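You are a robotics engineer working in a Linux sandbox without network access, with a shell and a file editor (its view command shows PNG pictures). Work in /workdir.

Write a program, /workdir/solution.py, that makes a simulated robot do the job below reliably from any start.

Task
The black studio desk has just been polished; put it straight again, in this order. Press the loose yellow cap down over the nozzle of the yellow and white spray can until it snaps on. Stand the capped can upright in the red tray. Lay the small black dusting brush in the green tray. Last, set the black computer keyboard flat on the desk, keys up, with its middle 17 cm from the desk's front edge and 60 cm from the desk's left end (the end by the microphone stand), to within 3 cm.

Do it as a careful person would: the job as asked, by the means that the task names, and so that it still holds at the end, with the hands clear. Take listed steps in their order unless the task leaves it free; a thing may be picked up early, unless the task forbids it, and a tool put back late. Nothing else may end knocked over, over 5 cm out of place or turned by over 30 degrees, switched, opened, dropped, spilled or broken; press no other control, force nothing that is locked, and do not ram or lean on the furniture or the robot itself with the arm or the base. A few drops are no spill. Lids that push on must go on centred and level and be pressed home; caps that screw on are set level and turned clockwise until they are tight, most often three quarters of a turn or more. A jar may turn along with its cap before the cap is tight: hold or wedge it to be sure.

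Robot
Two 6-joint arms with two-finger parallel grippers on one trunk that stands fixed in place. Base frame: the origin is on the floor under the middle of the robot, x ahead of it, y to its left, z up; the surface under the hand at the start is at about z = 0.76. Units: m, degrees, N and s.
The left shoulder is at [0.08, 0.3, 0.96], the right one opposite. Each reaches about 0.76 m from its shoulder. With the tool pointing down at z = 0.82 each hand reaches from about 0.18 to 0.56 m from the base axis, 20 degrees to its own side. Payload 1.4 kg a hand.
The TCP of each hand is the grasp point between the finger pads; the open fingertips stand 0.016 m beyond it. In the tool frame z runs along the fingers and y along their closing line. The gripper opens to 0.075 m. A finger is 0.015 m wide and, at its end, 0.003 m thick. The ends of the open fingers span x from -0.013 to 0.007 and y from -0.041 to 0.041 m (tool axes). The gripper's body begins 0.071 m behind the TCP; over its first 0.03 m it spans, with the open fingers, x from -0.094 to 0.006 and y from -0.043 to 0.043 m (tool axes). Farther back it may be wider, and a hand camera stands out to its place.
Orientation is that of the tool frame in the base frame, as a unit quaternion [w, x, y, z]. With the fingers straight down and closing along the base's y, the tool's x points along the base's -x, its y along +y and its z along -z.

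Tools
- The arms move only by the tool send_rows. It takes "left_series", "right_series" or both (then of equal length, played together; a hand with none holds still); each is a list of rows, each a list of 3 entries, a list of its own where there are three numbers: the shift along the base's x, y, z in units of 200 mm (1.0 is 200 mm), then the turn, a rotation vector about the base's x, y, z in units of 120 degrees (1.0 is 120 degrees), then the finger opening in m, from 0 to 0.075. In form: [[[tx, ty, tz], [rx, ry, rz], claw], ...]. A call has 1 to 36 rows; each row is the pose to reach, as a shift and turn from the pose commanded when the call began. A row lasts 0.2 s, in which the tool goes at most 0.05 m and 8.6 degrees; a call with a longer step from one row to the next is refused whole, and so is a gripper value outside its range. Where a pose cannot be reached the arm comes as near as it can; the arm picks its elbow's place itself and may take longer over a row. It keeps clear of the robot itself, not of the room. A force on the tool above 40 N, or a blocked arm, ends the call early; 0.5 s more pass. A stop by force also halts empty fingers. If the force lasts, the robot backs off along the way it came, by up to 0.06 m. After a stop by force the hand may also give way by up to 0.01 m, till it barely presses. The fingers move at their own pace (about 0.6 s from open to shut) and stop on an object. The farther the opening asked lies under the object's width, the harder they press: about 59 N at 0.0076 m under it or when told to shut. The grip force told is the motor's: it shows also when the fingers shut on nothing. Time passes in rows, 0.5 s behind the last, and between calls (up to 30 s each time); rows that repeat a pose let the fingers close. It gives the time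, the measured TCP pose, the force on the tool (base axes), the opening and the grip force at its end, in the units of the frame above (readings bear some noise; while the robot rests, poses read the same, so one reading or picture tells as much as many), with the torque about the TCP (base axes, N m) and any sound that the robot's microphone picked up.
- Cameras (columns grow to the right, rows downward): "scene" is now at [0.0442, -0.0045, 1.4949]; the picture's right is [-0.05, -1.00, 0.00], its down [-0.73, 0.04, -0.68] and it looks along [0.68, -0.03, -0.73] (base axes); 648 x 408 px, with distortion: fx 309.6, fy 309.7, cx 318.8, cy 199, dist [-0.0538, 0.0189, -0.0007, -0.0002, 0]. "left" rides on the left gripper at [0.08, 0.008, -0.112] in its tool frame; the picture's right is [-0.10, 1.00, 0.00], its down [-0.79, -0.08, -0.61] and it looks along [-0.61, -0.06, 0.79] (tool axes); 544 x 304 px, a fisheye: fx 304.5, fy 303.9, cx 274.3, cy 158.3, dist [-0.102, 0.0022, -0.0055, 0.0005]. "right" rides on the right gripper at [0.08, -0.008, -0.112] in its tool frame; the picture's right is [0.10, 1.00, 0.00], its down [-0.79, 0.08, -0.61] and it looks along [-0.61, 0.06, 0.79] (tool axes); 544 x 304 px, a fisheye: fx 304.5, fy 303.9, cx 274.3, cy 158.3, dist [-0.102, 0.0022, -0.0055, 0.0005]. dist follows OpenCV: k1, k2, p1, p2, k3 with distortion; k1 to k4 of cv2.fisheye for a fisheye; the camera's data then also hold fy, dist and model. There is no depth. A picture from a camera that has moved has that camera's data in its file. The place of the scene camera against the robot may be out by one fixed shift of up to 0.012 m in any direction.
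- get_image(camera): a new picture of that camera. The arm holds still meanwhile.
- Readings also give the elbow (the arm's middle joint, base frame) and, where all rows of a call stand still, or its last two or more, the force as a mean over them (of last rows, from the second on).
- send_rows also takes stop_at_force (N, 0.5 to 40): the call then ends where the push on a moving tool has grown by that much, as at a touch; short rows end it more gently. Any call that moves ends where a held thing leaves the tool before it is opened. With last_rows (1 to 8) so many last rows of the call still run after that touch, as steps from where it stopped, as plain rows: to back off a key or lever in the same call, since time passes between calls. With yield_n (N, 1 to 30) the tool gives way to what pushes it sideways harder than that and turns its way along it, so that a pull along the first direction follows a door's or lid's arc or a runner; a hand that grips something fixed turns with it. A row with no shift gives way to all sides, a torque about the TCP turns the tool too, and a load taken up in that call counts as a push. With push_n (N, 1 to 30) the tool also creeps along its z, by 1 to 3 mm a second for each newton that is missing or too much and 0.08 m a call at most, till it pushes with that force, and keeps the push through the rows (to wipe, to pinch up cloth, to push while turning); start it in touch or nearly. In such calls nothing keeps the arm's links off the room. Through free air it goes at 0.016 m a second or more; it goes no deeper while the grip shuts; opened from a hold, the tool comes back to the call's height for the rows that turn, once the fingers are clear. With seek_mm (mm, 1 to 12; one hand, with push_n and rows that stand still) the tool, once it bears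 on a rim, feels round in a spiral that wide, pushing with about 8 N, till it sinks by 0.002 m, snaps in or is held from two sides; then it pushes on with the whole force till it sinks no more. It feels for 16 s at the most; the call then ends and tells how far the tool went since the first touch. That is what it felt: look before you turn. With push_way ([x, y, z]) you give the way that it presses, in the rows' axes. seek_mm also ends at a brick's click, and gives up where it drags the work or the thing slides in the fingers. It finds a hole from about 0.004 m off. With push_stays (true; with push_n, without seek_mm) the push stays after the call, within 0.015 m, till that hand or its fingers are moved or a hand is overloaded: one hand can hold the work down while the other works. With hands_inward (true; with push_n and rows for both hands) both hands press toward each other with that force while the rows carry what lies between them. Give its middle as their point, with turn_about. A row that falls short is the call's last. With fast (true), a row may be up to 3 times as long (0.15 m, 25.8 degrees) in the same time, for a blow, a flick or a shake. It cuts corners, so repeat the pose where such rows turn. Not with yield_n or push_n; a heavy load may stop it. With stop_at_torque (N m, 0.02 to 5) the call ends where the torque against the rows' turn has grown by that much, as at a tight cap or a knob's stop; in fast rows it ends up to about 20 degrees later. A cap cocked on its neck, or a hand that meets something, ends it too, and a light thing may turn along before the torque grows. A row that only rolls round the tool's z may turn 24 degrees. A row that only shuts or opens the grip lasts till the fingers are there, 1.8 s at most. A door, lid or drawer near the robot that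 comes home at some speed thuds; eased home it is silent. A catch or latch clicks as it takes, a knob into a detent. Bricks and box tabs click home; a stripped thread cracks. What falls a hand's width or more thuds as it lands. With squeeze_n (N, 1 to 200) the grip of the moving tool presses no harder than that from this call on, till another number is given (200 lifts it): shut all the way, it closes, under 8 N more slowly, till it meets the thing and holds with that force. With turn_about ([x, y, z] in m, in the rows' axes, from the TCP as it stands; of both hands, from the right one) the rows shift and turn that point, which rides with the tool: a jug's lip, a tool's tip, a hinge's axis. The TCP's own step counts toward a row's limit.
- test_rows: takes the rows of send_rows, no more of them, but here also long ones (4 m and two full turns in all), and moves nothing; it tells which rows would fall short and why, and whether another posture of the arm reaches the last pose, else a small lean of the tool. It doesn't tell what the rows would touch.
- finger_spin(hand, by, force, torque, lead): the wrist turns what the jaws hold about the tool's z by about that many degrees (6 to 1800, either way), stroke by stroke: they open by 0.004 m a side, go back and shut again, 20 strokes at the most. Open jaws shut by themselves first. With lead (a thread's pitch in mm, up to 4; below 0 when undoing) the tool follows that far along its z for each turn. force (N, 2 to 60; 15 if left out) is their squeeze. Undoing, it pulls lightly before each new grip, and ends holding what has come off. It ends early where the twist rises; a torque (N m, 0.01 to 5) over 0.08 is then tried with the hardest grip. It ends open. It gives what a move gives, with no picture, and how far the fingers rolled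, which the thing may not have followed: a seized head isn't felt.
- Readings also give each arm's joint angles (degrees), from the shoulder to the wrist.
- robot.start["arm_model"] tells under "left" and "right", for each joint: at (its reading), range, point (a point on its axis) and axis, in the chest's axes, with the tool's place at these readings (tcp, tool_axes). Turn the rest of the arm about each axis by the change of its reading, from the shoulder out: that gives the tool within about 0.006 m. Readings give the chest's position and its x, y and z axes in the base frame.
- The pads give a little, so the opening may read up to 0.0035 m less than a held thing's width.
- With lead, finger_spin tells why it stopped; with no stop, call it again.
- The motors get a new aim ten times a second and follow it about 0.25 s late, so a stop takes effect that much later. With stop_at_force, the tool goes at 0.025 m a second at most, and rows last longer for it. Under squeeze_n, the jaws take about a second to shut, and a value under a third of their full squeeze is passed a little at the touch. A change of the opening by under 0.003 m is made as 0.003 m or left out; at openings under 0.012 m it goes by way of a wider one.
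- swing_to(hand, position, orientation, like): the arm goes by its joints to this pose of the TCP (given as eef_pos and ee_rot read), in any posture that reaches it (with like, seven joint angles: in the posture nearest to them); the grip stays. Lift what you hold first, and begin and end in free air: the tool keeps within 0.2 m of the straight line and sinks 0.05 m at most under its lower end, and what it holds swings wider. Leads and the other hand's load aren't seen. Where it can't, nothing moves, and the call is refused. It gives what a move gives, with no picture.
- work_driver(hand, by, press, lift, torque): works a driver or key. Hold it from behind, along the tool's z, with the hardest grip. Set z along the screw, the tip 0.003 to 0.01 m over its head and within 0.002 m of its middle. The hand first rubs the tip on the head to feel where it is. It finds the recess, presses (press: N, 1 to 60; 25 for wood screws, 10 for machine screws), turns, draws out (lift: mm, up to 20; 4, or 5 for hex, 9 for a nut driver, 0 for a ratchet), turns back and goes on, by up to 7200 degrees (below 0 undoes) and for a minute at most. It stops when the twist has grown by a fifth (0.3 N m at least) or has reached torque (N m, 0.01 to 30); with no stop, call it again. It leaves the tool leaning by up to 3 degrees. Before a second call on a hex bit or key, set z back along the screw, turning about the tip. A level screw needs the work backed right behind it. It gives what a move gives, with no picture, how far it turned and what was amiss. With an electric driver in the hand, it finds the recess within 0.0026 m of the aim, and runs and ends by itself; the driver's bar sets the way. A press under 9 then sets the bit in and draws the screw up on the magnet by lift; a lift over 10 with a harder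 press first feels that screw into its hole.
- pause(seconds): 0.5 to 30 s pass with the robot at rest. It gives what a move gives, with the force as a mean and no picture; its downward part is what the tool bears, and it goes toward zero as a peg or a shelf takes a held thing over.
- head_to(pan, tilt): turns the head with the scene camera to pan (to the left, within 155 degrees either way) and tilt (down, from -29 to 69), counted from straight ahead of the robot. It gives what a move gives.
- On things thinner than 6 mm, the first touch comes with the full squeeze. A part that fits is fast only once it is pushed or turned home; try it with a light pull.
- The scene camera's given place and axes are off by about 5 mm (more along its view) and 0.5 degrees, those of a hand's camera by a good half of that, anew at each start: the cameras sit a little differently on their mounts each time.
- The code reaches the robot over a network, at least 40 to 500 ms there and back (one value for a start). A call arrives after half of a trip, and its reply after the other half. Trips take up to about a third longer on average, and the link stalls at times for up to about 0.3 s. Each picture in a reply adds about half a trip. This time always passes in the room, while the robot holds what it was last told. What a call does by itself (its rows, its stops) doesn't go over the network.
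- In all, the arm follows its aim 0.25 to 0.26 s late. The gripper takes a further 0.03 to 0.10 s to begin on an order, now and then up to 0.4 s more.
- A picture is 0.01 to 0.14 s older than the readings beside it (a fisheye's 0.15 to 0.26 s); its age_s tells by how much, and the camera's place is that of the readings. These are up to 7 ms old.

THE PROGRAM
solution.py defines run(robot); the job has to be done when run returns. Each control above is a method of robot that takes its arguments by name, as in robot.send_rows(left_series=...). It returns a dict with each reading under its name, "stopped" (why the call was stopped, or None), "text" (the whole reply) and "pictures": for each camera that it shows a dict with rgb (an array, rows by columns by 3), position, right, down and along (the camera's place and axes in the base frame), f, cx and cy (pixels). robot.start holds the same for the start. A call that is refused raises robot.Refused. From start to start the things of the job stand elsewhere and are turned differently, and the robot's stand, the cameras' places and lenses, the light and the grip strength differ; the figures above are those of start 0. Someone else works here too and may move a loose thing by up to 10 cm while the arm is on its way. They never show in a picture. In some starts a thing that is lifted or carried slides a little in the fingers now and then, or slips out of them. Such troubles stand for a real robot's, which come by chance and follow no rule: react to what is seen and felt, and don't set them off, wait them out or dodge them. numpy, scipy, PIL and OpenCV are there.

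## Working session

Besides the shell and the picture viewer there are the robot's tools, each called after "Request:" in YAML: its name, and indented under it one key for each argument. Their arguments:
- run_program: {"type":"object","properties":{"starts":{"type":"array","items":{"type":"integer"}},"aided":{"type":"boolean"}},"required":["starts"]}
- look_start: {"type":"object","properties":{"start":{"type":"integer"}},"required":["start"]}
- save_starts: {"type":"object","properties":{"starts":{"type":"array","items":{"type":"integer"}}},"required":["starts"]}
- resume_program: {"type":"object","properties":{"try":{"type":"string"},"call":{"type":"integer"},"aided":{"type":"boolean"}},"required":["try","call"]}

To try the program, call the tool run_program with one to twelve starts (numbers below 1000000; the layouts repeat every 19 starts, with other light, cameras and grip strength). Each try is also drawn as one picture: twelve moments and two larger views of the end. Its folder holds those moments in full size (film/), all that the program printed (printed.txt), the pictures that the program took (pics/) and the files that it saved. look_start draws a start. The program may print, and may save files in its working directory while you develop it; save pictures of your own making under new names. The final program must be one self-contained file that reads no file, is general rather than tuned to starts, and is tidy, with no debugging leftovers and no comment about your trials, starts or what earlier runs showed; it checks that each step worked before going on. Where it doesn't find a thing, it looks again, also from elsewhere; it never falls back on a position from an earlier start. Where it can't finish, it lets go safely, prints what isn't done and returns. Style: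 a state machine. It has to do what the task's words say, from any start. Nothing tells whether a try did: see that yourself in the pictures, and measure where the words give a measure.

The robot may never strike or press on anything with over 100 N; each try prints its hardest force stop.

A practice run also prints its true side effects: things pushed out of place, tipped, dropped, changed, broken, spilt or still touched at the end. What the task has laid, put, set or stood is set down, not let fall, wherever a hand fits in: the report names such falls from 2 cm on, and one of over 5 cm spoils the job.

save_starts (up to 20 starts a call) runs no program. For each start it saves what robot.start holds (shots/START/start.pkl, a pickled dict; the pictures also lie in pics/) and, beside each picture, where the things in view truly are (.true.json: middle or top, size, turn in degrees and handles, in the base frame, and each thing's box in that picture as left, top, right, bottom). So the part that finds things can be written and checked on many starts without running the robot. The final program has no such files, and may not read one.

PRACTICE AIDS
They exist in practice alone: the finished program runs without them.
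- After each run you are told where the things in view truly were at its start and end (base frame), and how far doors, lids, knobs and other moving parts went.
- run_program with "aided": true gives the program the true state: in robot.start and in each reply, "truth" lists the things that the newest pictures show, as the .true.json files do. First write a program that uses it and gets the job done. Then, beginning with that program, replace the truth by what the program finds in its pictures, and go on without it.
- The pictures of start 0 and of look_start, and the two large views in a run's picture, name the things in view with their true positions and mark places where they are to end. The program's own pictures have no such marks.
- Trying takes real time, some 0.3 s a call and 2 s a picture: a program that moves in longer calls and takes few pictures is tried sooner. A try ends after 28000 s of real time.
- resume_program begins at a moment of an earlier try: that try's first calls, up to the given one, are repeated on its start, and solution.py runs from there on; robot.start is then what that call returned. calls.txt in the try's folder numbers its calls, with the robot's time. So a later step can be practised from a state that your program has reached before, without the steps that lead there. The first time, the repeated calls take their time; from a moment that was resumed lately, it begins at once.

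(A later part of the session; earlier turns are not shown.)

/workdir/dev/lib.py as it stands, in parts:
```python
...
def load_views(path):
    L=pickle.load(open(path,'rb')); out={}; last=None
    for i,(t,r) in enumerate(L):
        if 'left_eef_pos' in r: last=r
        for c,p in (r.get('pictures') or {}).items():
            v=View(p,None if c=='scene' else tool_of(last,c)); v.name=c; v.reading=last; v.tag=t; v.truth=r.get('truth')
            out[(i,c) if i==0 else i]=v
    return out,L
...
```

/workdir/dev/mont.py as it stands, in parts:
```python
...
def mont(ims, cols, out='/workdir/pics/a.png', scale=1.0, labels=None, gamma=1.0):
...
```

```bash
cd /workdir; ls; ls dev runs; cat dev/p1_geom.py
```

```text
dev
pics
runs
shots
solution.py
start0
dev:
base.py
e1.py
e2.py
e3.py
lib.py
mont.py
mv.py
p1_geom.py
p2_vision.py
p3_shapes.py
t1.py
t10.py
t2.py
t3.py
t4.py
t5.py
t6.py
t7.py
t8.py
t9.py
x_arm.py

runs:
002_start0
003_start0
004_start0
005_start0
006_start0
007_start0
007_start1
007_start10
007_start13
007_start16
007_start17
007_start2
007_start3
007_start4
007_start5
007_start6
007_start7
import cv2
import numpy as np
from scipy.spatial.transform import Rotation

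DESK_Z = 0.76
UP = np.array([0.0, 0.0, 1.0])


# ---------------------------------------------------------------- geometry

def unit(v):
    v = np.asarray(v, float)
    return v / (np.linalg.norm(v, axis=-1, keepdims=True) + 1e-12)


def turn(vector):
    """Rotation matrix of a rotation vector in radians."""
    return cv2.Rodrigues(np.asarray(vector, float))[0]


def turn_vector(matrix):
    return Rotation.from_matrix(matrix).as_rotvec()


def about_z(degrees):
    return turn(UP * np.radians(degrees))


def turn_onto(a, b):
    """Shortest rotation that takes direction a to direction b."""
    a, b = unit(a), unit(b)
    axis = np.cross(a, b)
    return turn(unit(axis) * np.arctan2(np.linalg.norm(axis), a @ b))


def wrap(degrees, period=360.0):
    return (degrees + period / 2) % period - period / 2


def heading(v):
    return float(np.degrees(np.arctan2(v[1], v[0])))


def level(degrees):
    """Horizontal unit vector with this heading."""
    return about_z(degrees)[:, 0]


def tool_axes(yaw, pitch=0.0):
    """Fingers down, then swung up by pitch toward the heading yaw."""
    return about_z(yaw) @ turn([0.0, -np.radians(pitch), 0.0]) @ np.diag([-1.0, 1.0, -1.0])


class Pose:
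    """A rigid placement: position p and axes R."""

    def __init__(self, p=(0, 0, 0), R=None):
        self.p = np.array(p, float)
        self.R = np.eye(3) if R is None else np.array(R, float)

    def __matmul__(self, other):
        return Pose(self.p + self.R @ other.p, self.R @ other.R)

    def inv(self):
        return Pose(-self.R.T @ self.p, self.R.T)

    def apply(self, points):
        return np.asarray(points, float) @ self.R.T + self.p

    def local(self, points):
        return (np.asarray(points, float) - self.p) @ self.R

    def shifted(self, by):
        return Pose(self.p + by, self.R)

    def nudged(self, delta):
        """Shifted by delta[:3] and turned by delta[3:] about its own origin, in base axes."""
        return Pose(self.p + delta[:3], turn(delta[3:]) @ self.R)

    def minus(self, other):
        return np.r_[self.p - other.p, turn_vector(self.R @ other.R.T)]

    @property
    def yaw(self):
        return heading(self.R[:, 0])

    @property
    def tilt(self):
        return float(np.degrees(np.arccos(np.clip(self.R[2, 2], -1, 1))))


def on_desk(x, y, yaw=0.0):
    return Pose([x, y, DESK_Z], about_z(yaw))


def block(x, y, z):
    """Corners of the box with these coordinate ranges."""
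    return np.array([[a, b, c] for a in x for b in y for c in z], float)


def lathe(profile, count=48):
    """Surface points of a solid of revolution, from (radius, height) pairs."""
    angle = np.linspace(0, 2 * np.pi, count, endpoint=False)
    return np.concatenate([np.c_[r * np.cos(angle), r * np.sin(angle), np.full(count, z)]
                           for r, z in profile])


class Kinematics:
    """One arm's joints, from the model that the robot tells at its start."""

    def __init__(self, model, chest):
        keep = np.linalg.norm(model["axis"], axis=1) > 0.5
        self.keep = keep
        self.rest = np.array(model["at"])[keep]
        self.range = np.array(model["range"])[keep]
        self.points = np.array(model["point"])[keep] + chest
        self.axes = unit(np.array(model["axis"])[keep])
        self.tool = Pose(np.array(model["tcp"]) + chest,
                         Rotation.from_matrix(np.array(model["tool_axes"]).T).as_matrix())

    def forward(self, q):
        """The tool's pose, the joints' places and the Jacobian."""
        link, points, axes = Pose(), [], []
        for point, axis, angle in zip(self.points, self.axes, np.radians(q - self.rest)):
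            points.append(link.apply(point))
            axes.append(link.R @ axis)
            R = turn(axis * angle)
            link = link @ Pose(point - R @ point, R)
        tool, points, axes = link @ self.tool, np.array(points), np.array(axes)
        return tool, points, np.vstack([np.cross(axes, tool.p - points).T, axes.T])

    def inverse(self, goal, q=None):
        """Joint angles that reach the pose, or None."""
        q = self.rest.copy() if q is None else np.array(q, float)
        weight = np.array([1, 1, 1, 0.2, 0.2, 0.2])
        for _ in range(40):
            tool, _, jacobian = self.forward(q)
            error = goal.minus(tool) * weight
            if np.linalg.norm(error) < 5e-4:
                return q
            jacobian = jacobian * weight[:, None]
            step = np.degrees(np.linalg.solve(jacobian.T @ jacobian + 1e-4 * np.eye(6), jacobian.T @ error))
            q = np.clip(q + step * min(1.0, 25 / (np.abs(step).max() + 1e-9)), *self.range.T)
        return None

    def slack(self, goal):
        """Degrees that the tightest joint has left at the pose; negative if out of reach."""
        q = self.inverse(goal)
        if q is None:
            return -1.0
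        return float(min((q - self.range[:, 0]).min(), (self.range[:, 1] - q).min(), (q[2] - 12) / 2))
```

```bash
cd /workdir; cat dev/p2_vision.py dev/p3_shapes.py
```

```text
# ---------------------------------------------------------------- pictures

class Movable:
    """Something whose pose a fit may change: near `prior`, within `spread` (m and radians)."""

    def __init__(self, pose, spread):
        self.pose = self.prior = pose
        self.spread = np.array(spread, float)
        self.cov = np.diag(self.spread ** 2)


def spread(xy, z, tilt, yaw):
    return np.r_[xy, xy, z, np.radians([tilt, tilt, yaw])]


FIXED = np.zeros(6)


class View(Movable):
    """A picture. Its pose is that of the camera's carrier: the tool, or the head camera itself."""

    def __init__(self, picture, carrier=None):
        axes = np.array([picture["right"], picture["down"], picture["along"]], float).T
        lens = Pose(picture["position"], Rotation.from_matrix(axes).as_matrix())
        self.told = carrier or lens
        super().__init__(self.told, FIXED)
        self.mount = self.told.inv() @ lens
        self.K = np.array([[picture["f"], 0, picture["cx"]],
                           [0, picture.get("fy", picture["f"]), picture["cy"]], [0, 0, 1.0]])
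        self.dist = np.array(picture["dist"], float)
        self.fisheye = picture["model"] == "fisheye"
        self.rgb = np.asarray(picture["rgb"])[..., :3].astype(np.float32)
        self.free = np.zeros(self.rgb.shape[:2], np.float32)
        self.free[2:-2, 2:-2] = 1
        if self.fisheye:
            v, u = np.indices(self.free.shape)
            self.free[np.hypot(u - picture["cx"], v - picture["cy"]) > 0.88 * picture["f"]] = 0
        self.layers = {}

    @property
    def lens(self):
        return self.pose @ self.mount

    def project(self, points):
        c, d = self.lens.local(points), self.dist
        if self.fisheye:
            r = np.hypot(c[..., 0], c[..., 1]) + 1e-12
            t = np.minimum(np.arctan2(r, c[..., 2]), 1.35)
            t2 = t * t
            k = t * (1 + t2 * (d[0] + t2 * (d[1] + t2 * (d[2] + t2 * d[3])))) / r
            x, y = c[..., 0] * k, c[..., 1] * k
        else:
            depth = np.maximum(c[..., 2], np.hypot(c[..., 0], c[..., 1]) / 1.9 + 1e-9)
            a, b = c[..., 0] / depth, c[..., 1] / depth
            r2 = a * a + b * b
            k = 1 + r2 * (d[0] + r2 * (d[1] + r2 * d[4]))
            x = a * k + 2 * d[2] * a * b + d[3] * (r2 + 2 * a * a)
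            y = b * k + d[2] * (r2 + 2 * b * b) + 2 * d[3] * a * b
        return np.stack([self.K[0, 0] * x + self.K[0, 2], self.K[1, 1] * y + self.K[1, 2]], -1)

    def rays(self, pixels):
        pixels = np.asarray(pixels, float).reshape(-1, 1, 2)
        undistort = cv2.fisheye.undistortPoints if self.fisheye else cv2.undistortPoints
        flat = undistort(pixels, self.K, self.dist).reshape(-1, 2)
        return unit(np.c_[flat, np.ones(len(flat))]) @ self.lens.R.T

    def at_height(self, pixels, z):
        rays, eye = self.rays(pixels), self.lens.p
        return eye + rays * ((z - eye[2]) / np.minimum(rays[:, 2], -1e-3))[:, None]

    def layer(self, name):
        """A one-channel picture in which things of one colour are bright."""
        if name not in self.layers:
            self.layers[name] = np.ascontiguousarray(LAYERS[name](*np.moveaxis(self.rgb, -1, 0)), np.float32)
        return self.layers[name]

    def paint_hull(self, mask, points, value, margin):
        """Fills the outline of a convex solid, widened by margin pixels."""
        ring = hull_points(points, self.lens.p)
        if ring is None:
            return
        ring = np.concatenate(np.linspace(ring, np.roll(ring, -1, 0), 6, axis=1))
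        outline = [np.round(self.project(ring)).astype(np.int32)]
        cv2.fillPoly(mask, outline, value)
        if margin:
            cv2.polylines(mask, outline, True, value, 2 * margin)


def ratio(a, b):
    return 255 * a / (b + 25)


LAYERS = {
    "grey": lambda r, g, b: 0.3 * r + 0.59 * g + 0.11 * b,
    "pale": lambda r, g, b: np.minimum(r, g),
    "yellow": lambda r, g, b: np.maximum(np.minimum(r, 1.25 * g) * 0.3 + np.minimum(g, r) * 0.7 - b, 0),
    "yellowish": lambda r, g, b: ratio(np.maximum(np.minimum(r, g) - b, 0), np.maximum(r, g)),
    "red": lambda r, g, b: ratio(np.maximum(r - np.maximum(g, b), 0), r + 25),
    "green": lambda r, g, b: ratio(np.maximum(g - 0.75 * r - 0.25 * b, 0), g + 25),
}


def sample(image, pixels):
    """Bilinear values of an image at an array of pixel positions; 0 outside it."""
    flat = np.ascontiguousarray(pixels, np.float32).reshape(-1, 2)
    count = len(flat)
    flat = np.concatenate([flat, np.zeros((-count % 1024, 2), np.float32)]).reshape(-1, 1024, 2)
    values = cv2.remap(image, flat, None, cv2.INTER_LINEAR) if count else np.zeros((0, 1024) + image.shape[2:])
    return values.reshape((-1,) + image.shape[2:])[:count].reshape(pixels.shape[:-1] + image.shape[2:])


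def hull_points(points, eye):
    """The points of a convex solid that form its outline as seen from eye, in order."""
    ahead = unit(points.mean(0) - eye)
    c = (points - eye) @ turn_onto(UP, ahead)
    if c[:, 2].min() < 1e-3:
        return None
    return points[cv2.convexHull((1000 * c[:, :2] / c[:, 2:]).astype(np.float32), returnPoints=False)[:, 0]]


# ---------------------------------------------------------------- edges and fitting

class Edge:
    """Points along an edge of a thing. In the named layer it is brighter on the side away from
    `outward` (sign 1), or on either side (sign 0)."""

    def __init__(self, points, tangents, outward, layer, contrast, sign=1, weight=1.0):
        self.points = points
        self.tangents = np.broadcast_to(tangents, points.shape)
        self.outward = np.broadcast_to(outward, points.shape)
        self.layer, self.contrast, self.sign, self.weight = layer, contrast, sign, weight

    def only(self, keep):
        return Edge(self.points[keep], self.tangents[keep], self.outward[keep],
                    self.layer, self.contrast, self.sign, self.weight)

    def in_picture(self, view, pose):
        """The points in the base frame, their pixels and the outward normals there."""
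        world = pose.apply(self.points)
        pixels = view.project(world)
        along = unit(view.project(world + 1e-4 * self.tangents @ pose.R.T) - pixels)
        normal = along[:, ::-1] * [1, -1]
        out = view.project(world + 1e-4 * self.outward @ pose.R.T) - pixels
        return world, pixels, normal * np.where((normal * out).sum(1) < 0, -1, 1)[:, None]


def line_edge(a, b, outward, *style, step=0.004, **more):
    a, b = np.array(a, float), np.array(b, float)
    count = max(2, int(np.linalg.norm(b - a) / step))
    return Edge(a + ((np.arange(count) + 0.5) / count)[:, None] * (b - a), unit(b - a), outward, *style, **more)


def arc_edge(radius, z, eye, outward, *style, half=62, **more):
    """The part of a ring round the z axis that faces the eye."""
    angle = np.radians(heading(eye) + np.linspace(-half, half, 17))
    c, s = np.cos(angle), np.sin(angle)
    return Edge(np.c_[radius * c, radius * s, np.full_like(c, z)], np.c_[-s, c, 0 * c], outward, *style, **more)


def outline_edge(solid, eye, *style, count=80, **more):
    ring = hull_points(solid, eye)
    if ring is None:
        return Edge(np.zeros((0, 3)), UP, UP, *style, **more)
    ring = np.vstack([ring, ring[:1]])
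    length = np.r_[0, np.cumsum(np.linalg.norm(np.diff(unit(ring - eye), axis=0), axis=1))]
    at = (np.arange(count) + 0.5) / count * length[-1]
    i = np.searchsorted(length, at) - 1
    part = (at - length[i]) / (length[i + 1] - length[i])
    points = ring[i] + part[:, None] * (ring[i + 1] - ring[i])
    return Edge(points, unit(ring[i + 1] - ring[i]), unit(points - solid.mean(0)), *style, **more)


class Thing(Movable):
    """A shape at a pose. After a fit, `seen` holds for each view the shares of its edges that
    were in sight and that lay on edges of the picture."""

    def __init__(self, shape, pose, spread=FIXED):
        super().__init__(pose, spread)
        self.shape = shape
        self.seen = {}

    def support(self, view):
        return self.seen.get(view, (0.0, 0.0))[1]

    def in_sight(self, view):
        return self.seen.get(view, (0.0, 0.0))[0]


def sight_mask(view, thing, things):
    """Where in the picture neither the robot nor a nearer thing hides this thing."""
    mask, eye = view.free.copy(), view.lens.p
    distance = np.linalg.norm(thing.pose.apply(thing.shape.middle) - eye)
    for other in things:
        if other is not thing and other.shape.hides(thing.shape):
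            nearer = np.linalg.norm(other.pose.apply(other.shape.middle) - eye) < distance
            if nearer or other.shape.covers(thing.shape):
                view.paint_hull(mask, other.pose.apply(other.shape.solid), 0, 2)
    return mask


def match_edge(view, pose, edge, mask, reach):
    """Seeks each point's edge within reach pixels along its normal."""
    world, pixels, normal = edge.in_picture(view, pose)
    steps = np.arange(-reach - 1.5, reach + 1.75, 0.5)
    line = pixels[:, None] + steps[None, :, None] * normal[:, None]
    values, clear = sample(view.layer(edge.layer), line), sample(mask, line) > 0.99
    fall = values[:, :-4] - values[:, 4:]
    fall = fall if edge.sign else np.abs(fall)
    clear = clear[:, :-4] & clear[:, 4:]
    peak = (fall[:, 1:-1] >= fall[:, :-2]) & (fall[:, 1:-1] > fall[:, 2:]) & clear[:, 1:-1]
    places = steps[3:-3]
    merit = peak * np.sqrt(np.maximum(fall[:, 1:-1], 0)) * np.exp(-0.5 * (places / (1.2 * reach)) ** 2)
    best, rows = merit.argmax(1), np.arange(len(world))
    before, top, after = fall[rows, best], fall[rows, best + 1], fall[rows, best + 2]
    offset = places[best] + 0.25 * (before - after) / np.minimum(before - 2 * top + after, -1e-6)
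    visible = clear[:, clear.shape[1] // 2]
    found = visible & (merit[rows, best] > 0) & (top > edge.contrast)
    strength = np.clip(top / (2.5 * edge.contrast), 0, 1) * found
    return world, pixels, normal, np.where(found, offset, 0.0), strength, visible


def fit(views, things, reaches=(8, 6, 4, 3, 2, 2)):
    """Moves the free poses of views and things until the things' edges lie on the pictures'."""
    movers = list(views) + list(things)
    slot = {id(m): slice(6 * i, 6 * i + 6) for i, m in enumerate(movers)}
    spreads = np.concatenate([m.spread for m in movers])
    free = spreads > 0
    for reach in reaches:
        rows, offsets, weights = [], [], []
        for view in views:
            for thing in things:
                mask, total, in_sight, on_edge = sight_mask(view, thing, things), 1e-9, 0, 0
                for edge in thing.shape.edges(thing.pose.local(view.lens.p)):
                    if not len(edge.points):
                        continue
                    world, pixels, normal, offset, strength, visible = match_edge(view, thing.pose, edge, mask, reach)
                    total, in_sight = total + len(world), in_sight + visible.sum()
                    on_edge += ((strength > 0) & (np.abs(offset) < 1.25)).sum()
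                    slope = ((view.project(world[:, None] + 1e-4 * np.eye(3)) - pixels[:, None])
                             * normal[:, None]).sum(2) / 1e-4
                    row = np.zeros((len(world), len(spreads)))
                    row[:, slot[id(thing)]] = np.c_[slope, np.cross(world - thing.pose.p, slope)]
                    row[:, slot[id(view)]] = -np.c_[slope, np.cross(world - view.pose.p, slope)]
                    rows.append(row[:, free])
                    offsets.append(offset)
                    weights.append(strength * edge.weight)
                thing.seen[view] = (in_sight / total, on_edge / max(in_sight, 1))
        if not rows or not free.any():
            return
        rows, offsets, weights = np.concatenate(rows), np.concatenate(offsets), np.concatenate(weights)
        away = np.concatenate([m.pose.minus(m.prior) for m in movers])[free]
        stiffness, step = 1 / spreads[free] ** 2, np.zeros(free.sum())
        noise = 0.7 + 0.25 * reach
        for width in (1.0, 0.5, 0.3, 0.25, 0.25):
            w = weights / noise ** 2 / (1 + ((offsets - rows @ step) / (width * reach)) ** 2) ** 1.5
            information = rows.T @ (rows * w[:, None]) + np.diag(stiffness)
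            step = np.linalg.solve(information, rows.T @ (w * offsets) - stiffness * away)
        delta, cov = np.zeros(len(spreads)), np.zeros((len(spreads),) * 2)
        delta[free], cov[np.ix_(free, free)] = step, np.linalg.inv(information)
        for m in movers:
            m.pose, m.cov = m.pose.nudged(delta[slot[id(m)]]), cov[slot[id(m)], slot[id(m)]]


# ---------------------------------------------------------------- the robot in its own pictures

def finger_solids(opening):
    solids = []
    for side in (-1, 1):
        inner = opening / 2
        solids.append(np.vstack([block((-0.013, 0.007), (inner, inner + 0.004), (0.016,)),
                                 block((0.019,), (inner, inner + 0.017), (-0.055,)),
                                 block((-0.035, 0.022), (inner, inner + 0.017), (-0.069,))]) * [1, side, 1])
    return solids


PALM = block((-0.06, 0.021), (-0.045, 0.045), (-0.098, -0.071))
WRIST = block((-0.035, 0.035), (-0.035, 0.035), (-0.19, -0.098))
CAMERA_ARM = np.vstack([block((0.066, 0.104), (-0.024, 0.024), (-0.138, -0.100)),
                        block((0.03,), (-0.012, 0.012), (-0.16, -0.13))])


# ---------------------------------------------------------------- the things' shapes

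class Shape:
    """A convex solid whose origin is the middle of its underside."""
    opaque = True

    def __init__(self, solid):
        self.solid = solid
        self.middle = (solid.min(0) + solid.max(0)) / 2

    def hides(self, other):
        return self.opaque

    def covers(self, other):
        return False


class Cap(Shape):
    radius, top_radius, height, corner = 0.0279, 0.0275, 0.0517, 0.0036

    def __init__(self):
        arc = np.radians([0, 30, 60, 90])
        rounding = np.c_[self.top_radius - self.corner * (1 - np.cos(arc)),
                         self.height - self.corner * (1 - np.sin(arc))]
        super().__init__(lathe([(self.radius, 0.0), *rounding]))

    def edges(self, eye):
        return [outline_edge(self.solid, eye, "yellow", 12)]

    def covers(self, other):
        return isinstance(other, Can)


class Can(Shape):
    radius, foot, band, shoulder, height = 0.0278, 0.0024, 0.1543, 0.1609, 0.195

    def __init__(self):
        self.body = lathe([(self.radius, self.foot), (self.radius, self.shoulder)])
        super().__init__(np.vstack([self.body, lathe([(0.023, 0.172), (0.016, 0.184), (0.008, self.height)])]))

    def edges(self, eye):
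        outline = outline_edge(self.body, eye, "pale", 10, count=120)
        return [outline.only(outline.points[:, 2] < self.shoulder - 0.002),
                arc_edge(self.radius, self.band, eye, -UP, "yellowish", 15),
                arc_edge(self.radius, self.shoulder, eye, UP, "yellowish", 15)]


class Tray(Shape):
    opaque = False
    wall, height, floor = 0.0045, 0.0256, 0.003

    def __init__(self, length, width, colour):
        self.length, self.width, self.colour = length, width, colour
        x, y = length / 2 + self.wall, width / 2 + self.wall
        super().__init__(block((-x, x), (-y, y), (0, self.height)))

    def edges(self, eye):
        return [outline_edge(self.solid, eye, self.colour, 10)]
```

```bash
cd /workdir; cat dev/x_arm.py dev/e2.py dev/e3.py dev/lib.py dev/mont.py
```

```text
import pickle
np.set_printoptions(precision=4, suppress=True, linewidth=200)
LOG=[]
def pr(d): return np.r_[d[:3]*1000,np.degrees(d[3:])].round(1)
class Link:
    def __init__(s,robot): s.r=robot; s.last=robot.start; LOG.append(('start',robot.start))
    def call(s,name,**kw):
        r=getattr(s.r,name)(**kw); LOG.append((name,r))
        if 'left_eef_pos' in r: s.last=r
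        return r
    def save(s): pickle.dump(LOG,open('log.pkl','wb'))
class Arm:
    def __init__(s,link,side):
        s.l=link; s.side=side; s.cmd=s.read; s.claw=min(.075,s.get('grip_width')); s.error=Pose()
    def get(s,k): return s.l.last[s.side+'_'+k]
    @property
    def read(s):
        w,x,y,z=s.get('ee_rot'); return Pose(s.get('eef_pos'),Rotation.from_quat([x,y,z,w]).as_matrix())
    @property
    def pose(s): return s.read@s.error
    def play(s,poses,tag='',**kw):
        rows=[]
        for p in poses:
            d=p.minus(s.cmd); rows.append([list(d[:3]/.2),list(np.degrees(d[3:])/120),s.claw])
        r=s.l.call('send_rows',**{s.side+'_series':rows},**kw); s.cmd=poses[-1]
        extra=[l for l in r['text'].split('\n') if not l.startswith(('left_','right_','chest','head','time_s')) and 'joints allow' not in l]
        print(len(LOG)-1,tag,'t',r['time_s'],s.pose.p,'off',pr(s.read.minus(s.cmd)),'F',s.get('ft_force'),'w',s.get('grip_width'),s.get('grasp_force'),*extra)
        if r['stopped'] or 'out of reach' in r['text']: s.cmd=s.read
        return r
    def path(s,a,b,step):
        d=b.minus(a); n=max(1,int(np.ceil(max(np.linalg.norm(d[:3])/step,np.degrees(np.linalg.norm(d[3:]))/7))))
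        return [a.nudged(d*(i+1)/n) for i in range(n)]
    def go(s,goal,step=.035,tag='go',dither=0,**kw):
        g=goal@s.error.inv(); P=s.path(s.cmd,g,step)
        if dither: P+=s.dith(g,dither)
        return s.play(P+[g],tag,**kw)
    def dith(s,g,a):
        return [g.nudged(np.r_[np.array([.7,.7,1])*a*k,0,0,0]) for k in (1,-.8,.6,-.45,.3,-.15)]
    def trim(s,goal,gain=1.,n=1,tag='trim'):
        for i in range(n):
            d=goal.minus(s.pose); g=s.cmd.nudged(d*gain); s.play(s.path(s.cmd,g,.02)+[g],tag); print('    left',pr(goal.minus(s.pose)))
    def grip(s,w,n=4,**kw):
        s.claw=w; return s.play([s.cmd]*n,'grip',**kw)
    def look(s):
        r=s.l.call('get_image',camera=s.side); v=View(r['pictures'][s.side],s.read)
        v.pose=v.prior=s.pose; v.spread=spread(.004,.004,1.5,1.5)
        for f in finger_solids(s.get('grip_width'))+[PALM]: v.paint_hull(v.free,v.pose.apply(f),0,4)
        return v
    def learn(s,v): s.error=v.told.inv()@v.pose; print(len(LOG)-1,'  error',pr(s.error.minus(Pose())))
def truth(r,name):
    for th in r['truth']:
        if th['name']==name: return th
def run(robot):
    l=Link(robot)
    try: body(l,robot)
    finally: l.save()
MODEL={'at': [0.23, 26.82, 0.0, 93.28, 59.82, 90.25, -0.3], 'range': [[-148.0, 173.0], [-88.0, 118.0], [0.0, 0.0], [2.0, 175.0], [-88.0, 88.0], [2.0, 178.0], [-118.0, 118.0]], 'point': [[0.06, -0.3, -0.0409], [0.08, -0.2999, 0.0], [0.08, -0.2999, 0.0], [0.1991, -0.2994, 0.2356], [0.4412, -0.2984, 0.1646], [0.4808, -0.2983, 0.0907], [0.4413, -0.2986, 0.0553]], 'axis': [[0.0, 0.0, 1.0], [-0.004, 1.0, 0.0], [0.0, 0.0, 0.0], [-0.004, 1.0, 0.0], [-0.004, 1.0, 0.0], [-1.0, -0.004, -0.0014], [0.0014, -0.0043, -1.0]], 'slides': [False, False, False, False, False, False, False], 'tcp': [0.3975, -0.2996, -0.0757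], 'tool_axes': [[-1.0, -0.0093, -0.0014], [-0.0093, 0.9999, -0.0043], [0.0014, -0.0043, -1.0]]}
def body(l,robot):
    a=Arm(l,'right'); a.claw=0
    K=Kinematics(MODEL,np.array([0,0.0003,0.9601]))
    def look():
        v=a.look(); r=LOG[-1][1]
        print('    ',[(t['name'][:5],t['centre'],t['tilt']) for t in r['truth'] if t['name'] in ('lid','furniture polish can')])
    q0=np.array(a.get('joint angles'))[K.keep]; T0,_,J=K.forward(q0); R0=a.read
    kp=np.array([80,80,80,10,10,10.])
    fix=np.zeros(6)
    for f in (2,4,6,8,10,12,14,16,18,20,23,26,29,32):
        dq=np.degrees(J.T@np.r_[0,0,-f,0,0,0]/kp)+fix
        g=R0.nudged(K.forward(q0+dq)[0].minus(T0))
        r=a.play(a.path(a.cmd,g,.01)+[g],'F %d'%f)
        d=a.read.minus(R0); q=np.array(a.get('joint angles'))[K.keep]
        print('    drift',pr(d),'dq',(q0+dq-q).round(1),a.get('ft_torque'))
        if f%4==0: look()
        if r['stopped'] or np.hypot(*d[:2])>.012 or 'click' in r['text']: break
        d[2]=0; fix-=0.7*np.degrees(np.linalg.solve(J,d))
    look()
    a.play(a.path(a.cmd,R0,.01),'rest'); look()
    a.play(a.path(a.cmd,a.cmd.shifted([0,0,.04]),.01),'up'); look()
def run(robot):
    l=Link(robot)
    try: body(l,robot)
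    finally: l.save()
def polar(side,a,r,z,pitch=0):
    return Pose(np.array([.06,.3*side,z])+r*level(a),tool_axes(a,pitch))
def body(l,robot):
    R=Arm(l,'right'); L=Arm(l,'left')
    R.go(polar(-1,0,.3,.96)); R.go(polar(-1,-30,.3,.96))
    L.go(polar(1,0,.3,.97)); 
    L.play([polar(1,a,.26,.97) for a in np.linspace(6,84,14)])
    l.call('head_to',pan=-10,tilt=55); l.call('get_image',camera='scene')
    l.call('head_to',pan=38,tilt=52); l.call('get_image',camera='scene')
    if abs(robot.start['head pan, tilt'][0]+2.9)<.05:
        l.call('head_to',pan=0,tilt=50)
        L.play([polar(1,a,.26,.97) for a in np.linspace(78,0,14)])
        R.go(polar(-1,0,.3,1.0)); R.go(Pose([.33,-.13,1.0],tool_axes(0,0)))
        L.go(Pose([.33,.2,1.08],tool_axes(-20,30))); L.go(Pose([.33,.1,1.1],tool_axes(-80,50)))
        L.look(); R.grip(0.03); L.look();  l.call('get_image',camera='scene')
        R.go(Pose([.33,-.13,1.0],tool_axes(80,0))); L.look(); R.grip(.075); L.look(); R.grip(0); L.look()
import pickle, json, glob, os, sys
for f in ('p1_geom.py','p2_vision.py','p3_shapes.py','p4_find.py'):
    f=os.path.join('/workdir/dev',f)
    if os.path.exists(f): exec(compile(open(f).read(),f,'exec'))
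from mont import mont
np.set_printoptions(precision=4, suppress=True, linewidth=200)
def tool_of(r,h):
    w,x,y,z=r[h+'_ee_rot']; return Pose(r[h+'_eef_pos'],Rotation.from_quat([x,y,z,w]).as_matrix())
def load_views(path):
    L=pickle.load(open(path,'rb')); out={}; last=None
    for i,(t,r) in enumerate(L):
        if 'left_eef_pos' in r: last=r
        for c,p in (r.get('pictures') or {}).items():
            v=View(p,None if c=='scene' else tool_of(last,c)); v.name=c; v.reading=last; v.tag=t; v.truth=r.get('truth')
            out[(i,c) if i==0 else i]=v
    return out,L
def draw(view,things,S=2,crop=None,gamma=.7,mask=False):
    im=cv2.resize((255*(view.rgb/255)**gamma).astype(np.uint8),None,fx=S,fy=S,interpolation=cv2.INTER_CUBIC)
    if mask:
        cs,_=cv2.findContours(cv2.resize((view.free<.5).astype(np.uint8),None,fx=S,fy=S,interpolation=cv2.INTER_NEAREST),cv2.RETR_LIST,cv2.CHAIN_APPROX_NONE)
        cv2.drawContours(im,cs,-1,(255,0,255),1)
    for th in things:
        m=sight_mask(view,th,things)
        for e in th.shape.edges(th.pose.local(view.lens.p)):
            if not len(e.points): continue
            w,px,n,off,st,vis=match_edge(view,th.pose,e,m,2)
            for p,o,s,v in zip(px,off,st,vis):
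                col=(90,90,255) if not v else (0,255,255) if s>0 and abs(o)<1.25 else (255,0,0)
                q=((p+.5)*S-.5)
                if np.abs(q).max()<1e4: cv2.circle(im,tuple(int(a) for a in (q*16).round()),14,col,-1,cv2.LINE_AA,4)
    if crop: im=im[int(crop[1]*S):int(crop[3]*S),int(crop[0]*S):int(crop[2]*S)]
    return im
def pr(d): return np.r_[d[:3]*1000,np.degrees(d[3:])].round(1)
def mask_hand(v):
    for s in finger_solids(v.reading[v.name+'_grip_width'])+[PALM]:
        v.paint_hull(v.free,v.pose.apply(s),0,5)
import sys, numpy as np
from PIL import Image, ImageDraw
def mont(ims, cols, out='/workdir/pics/a.png', scale=1.0, labels=None, gamma=1.0):
    ims=[Image.open(i).convert('RGB') if isinstance(i,str) else Image.fromarray(np.ascontiguousarray(i)).convert('RGB') for i in ims]
    if gamma!=1: ims=[Image.fromarray((255*(np.array(i)/255.)**gamma).astype(np.uint8)) for i in ims]
    ims=[i.resize((int(i.width*scale),int(i.height*scale)),Image.BICUBIC) for i in ims]
    w=max(i.width for i in ims); h=max(i.height for i in ims); rows=(len(ims)+cols-1)//cols
    M=Image.new('RGB',(w*cols,h*rows))
    for k,i in enumerate(ims):
        if labels: ImageDraw.Draw(i).text((3,3),str(labels[k]),fill=(0,255,255))
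        M.paste(i,(w*(k%cols),h*(k//cols)))
    M.save(out)
if __name__=='__main__':
    mont(sys.argv[3:],int(sys.argv[1]),scale=float(sys.argv[2]),labels=[a.split('/')[-1] for a in sys.argv[3:]])
```

```bash
cd /workdir/dev; cat > t11.py <<'E'
from lib import *
ims=[];lab=[]
for s in (0,1,2,3,4,5):
    V,L=load_views(f'../runs/007_start{s}/log.pkl')
    ks=[k for k in V if not isinstance(k,tuple) and V[k].name=='scene'][:2]
    for k in ks: ims.append(V[k].rgb.astype(np.uint8)); lab.append(f'{s}:{k}')
mont(ims,3,labels=lab,gamma=.7)
print(L[ks[0]][1]['truth'])
E
python t11.py
```

```text
[{'name': 'furniture polish can', 'centre': [0.489, -0.066, 0.857], 'size': [0.057, 0.057, 0.195], 'yaw': 153.0, 'tilt': 0, 'foot_top_z': [0.76, 0.955]}, {'name': 'reject tray', 'top': [0.48, -0.18, 0.763], 'size': [0.092, 0.072], 'yaw': -90.0}, {'name': 'dusting brush', 'centre': [0.334, -0.142, 0.777], 'size': [0.1, 0.028, 0.034], 'yaw': -29.0, 'tilt': 0, 'foot_top_z': [0.76, 0.794]}, {'name': 'tested tray', 'top': [0.43, -0.3, 0.763], 'size': [0.112, 0.072], 'yaw': 0.0}, {'name': 'computer keyboard', 'centre': [0.406, 0.415, 0.768], 'size': [0.442, 0.142, 0.016], 'yaw': -91.0, 'tilt': 0, 'foot_top_z': [0.76, 0.776]}, {'name': 'studio desk', 'centre': [0.66, -0.572, 0.384], 'size': [2.855, 0.82, 0.753], 'yaw': -90.0, 'tilt': 0, 'foot_top_z': [0.007, 0.76]}, {'name': 'microfiber cloth', 'centre': [0.368, -0.502, 0.763], 'corners': [[0.471, -0.591, 0.766], [0.456, -0.395, 0.763], [0.258, -0.409, 0.763], [0.274, -0.606, 0.763]], 'top_z': 0.766, 'own_corners': [[0.258, -0.409, 0.763], [0.274, -0.606, 0.763], [0.471, -0.591, 0.766], [0.456, -0.395, 0.763]], 'lies_open': 1.0}, {'name': 'metronome weight', 'centre': [0.51, -0.575, 0.902], 'handles': [[0.508, -0.575, 0.901]], 'moves': 'slides',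 'axis': [0.0, 0.0, 1.0], 'now': 0.04, 'shut_open': [0.0, 0.075]}, {'name': 'metronome rod', 'centre': [0.51, -0.575, 0.877], 'handles': [[0.51, -0.575, 0.948]], 'moves': 'turns', 'axis': [1.0, 0.0, 0.0], 'pivot': [0.51, -0.575, 0.802], 'now': 0.0, 'shut_open': [0.0, 22.0]}, {'name': 'tested tray', 'centre': [0.43, -0.3, 0.772], 'size': [0.12, 0.08, 0.025], 'yaw': 0.0, 'tilt': 0, 'foot_top_z': [0.76, 0.785]}, {'name': 'metronome', 'centre': [0.549, -0.575, 0.86], 'size': [0.11, 0.102, 0.2], 'yaw': -90.0, 'tilt': 0, 'foot_top_z': [0.76, 0.96]}, {'name': 'alt key', 'centre': [0.361, 0.568, 0.784], 'handles': [[0.361, 0.568, 0.789]], 'moves': 'slides', 'axis': [0.0, 0.0, -1.0], 'now': -0.0, 'shut_open': [0.0, 0.004]}, {'name': 'space bar', 'centre': [0.36, 0.497, 0.784], 'handles': [[0.36, 0.497, 0.789]], 'moves': 'slides', 'axis': [0.0, 0.0, -1.0], 'now': -0.0, 'shut_open': [0.0, 0.004]}, {'name': 'system key', 'centre': [0.361, 0.591, 0.784], 'handles': [[0.361, 0.591, 0.789]], 'moves': 'slides', 'axis': [0.0, 0.0, -1.0], 'now': -0.0, 'shut_open': [0.0, 0.004]}, {'name': 'wireless mouse', 'centre': [0.57, -0.35, 0.779], 'size': [0.062, 0.115, 0.038], 'yaw': -90.0, 'tilt': 0, 'foot_top_z': [0.76, 0.798]}, {'name': 'control key', 'centre': [0.361, 0.614, 0.784], 'handles': [[0.361, 0.614, 0.789]], 'moves': 'slides', 'axis': [0.0, 0.0, -1.0], 'now': -0.0, 'shut_open': [0.0, 0.004]}]
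```

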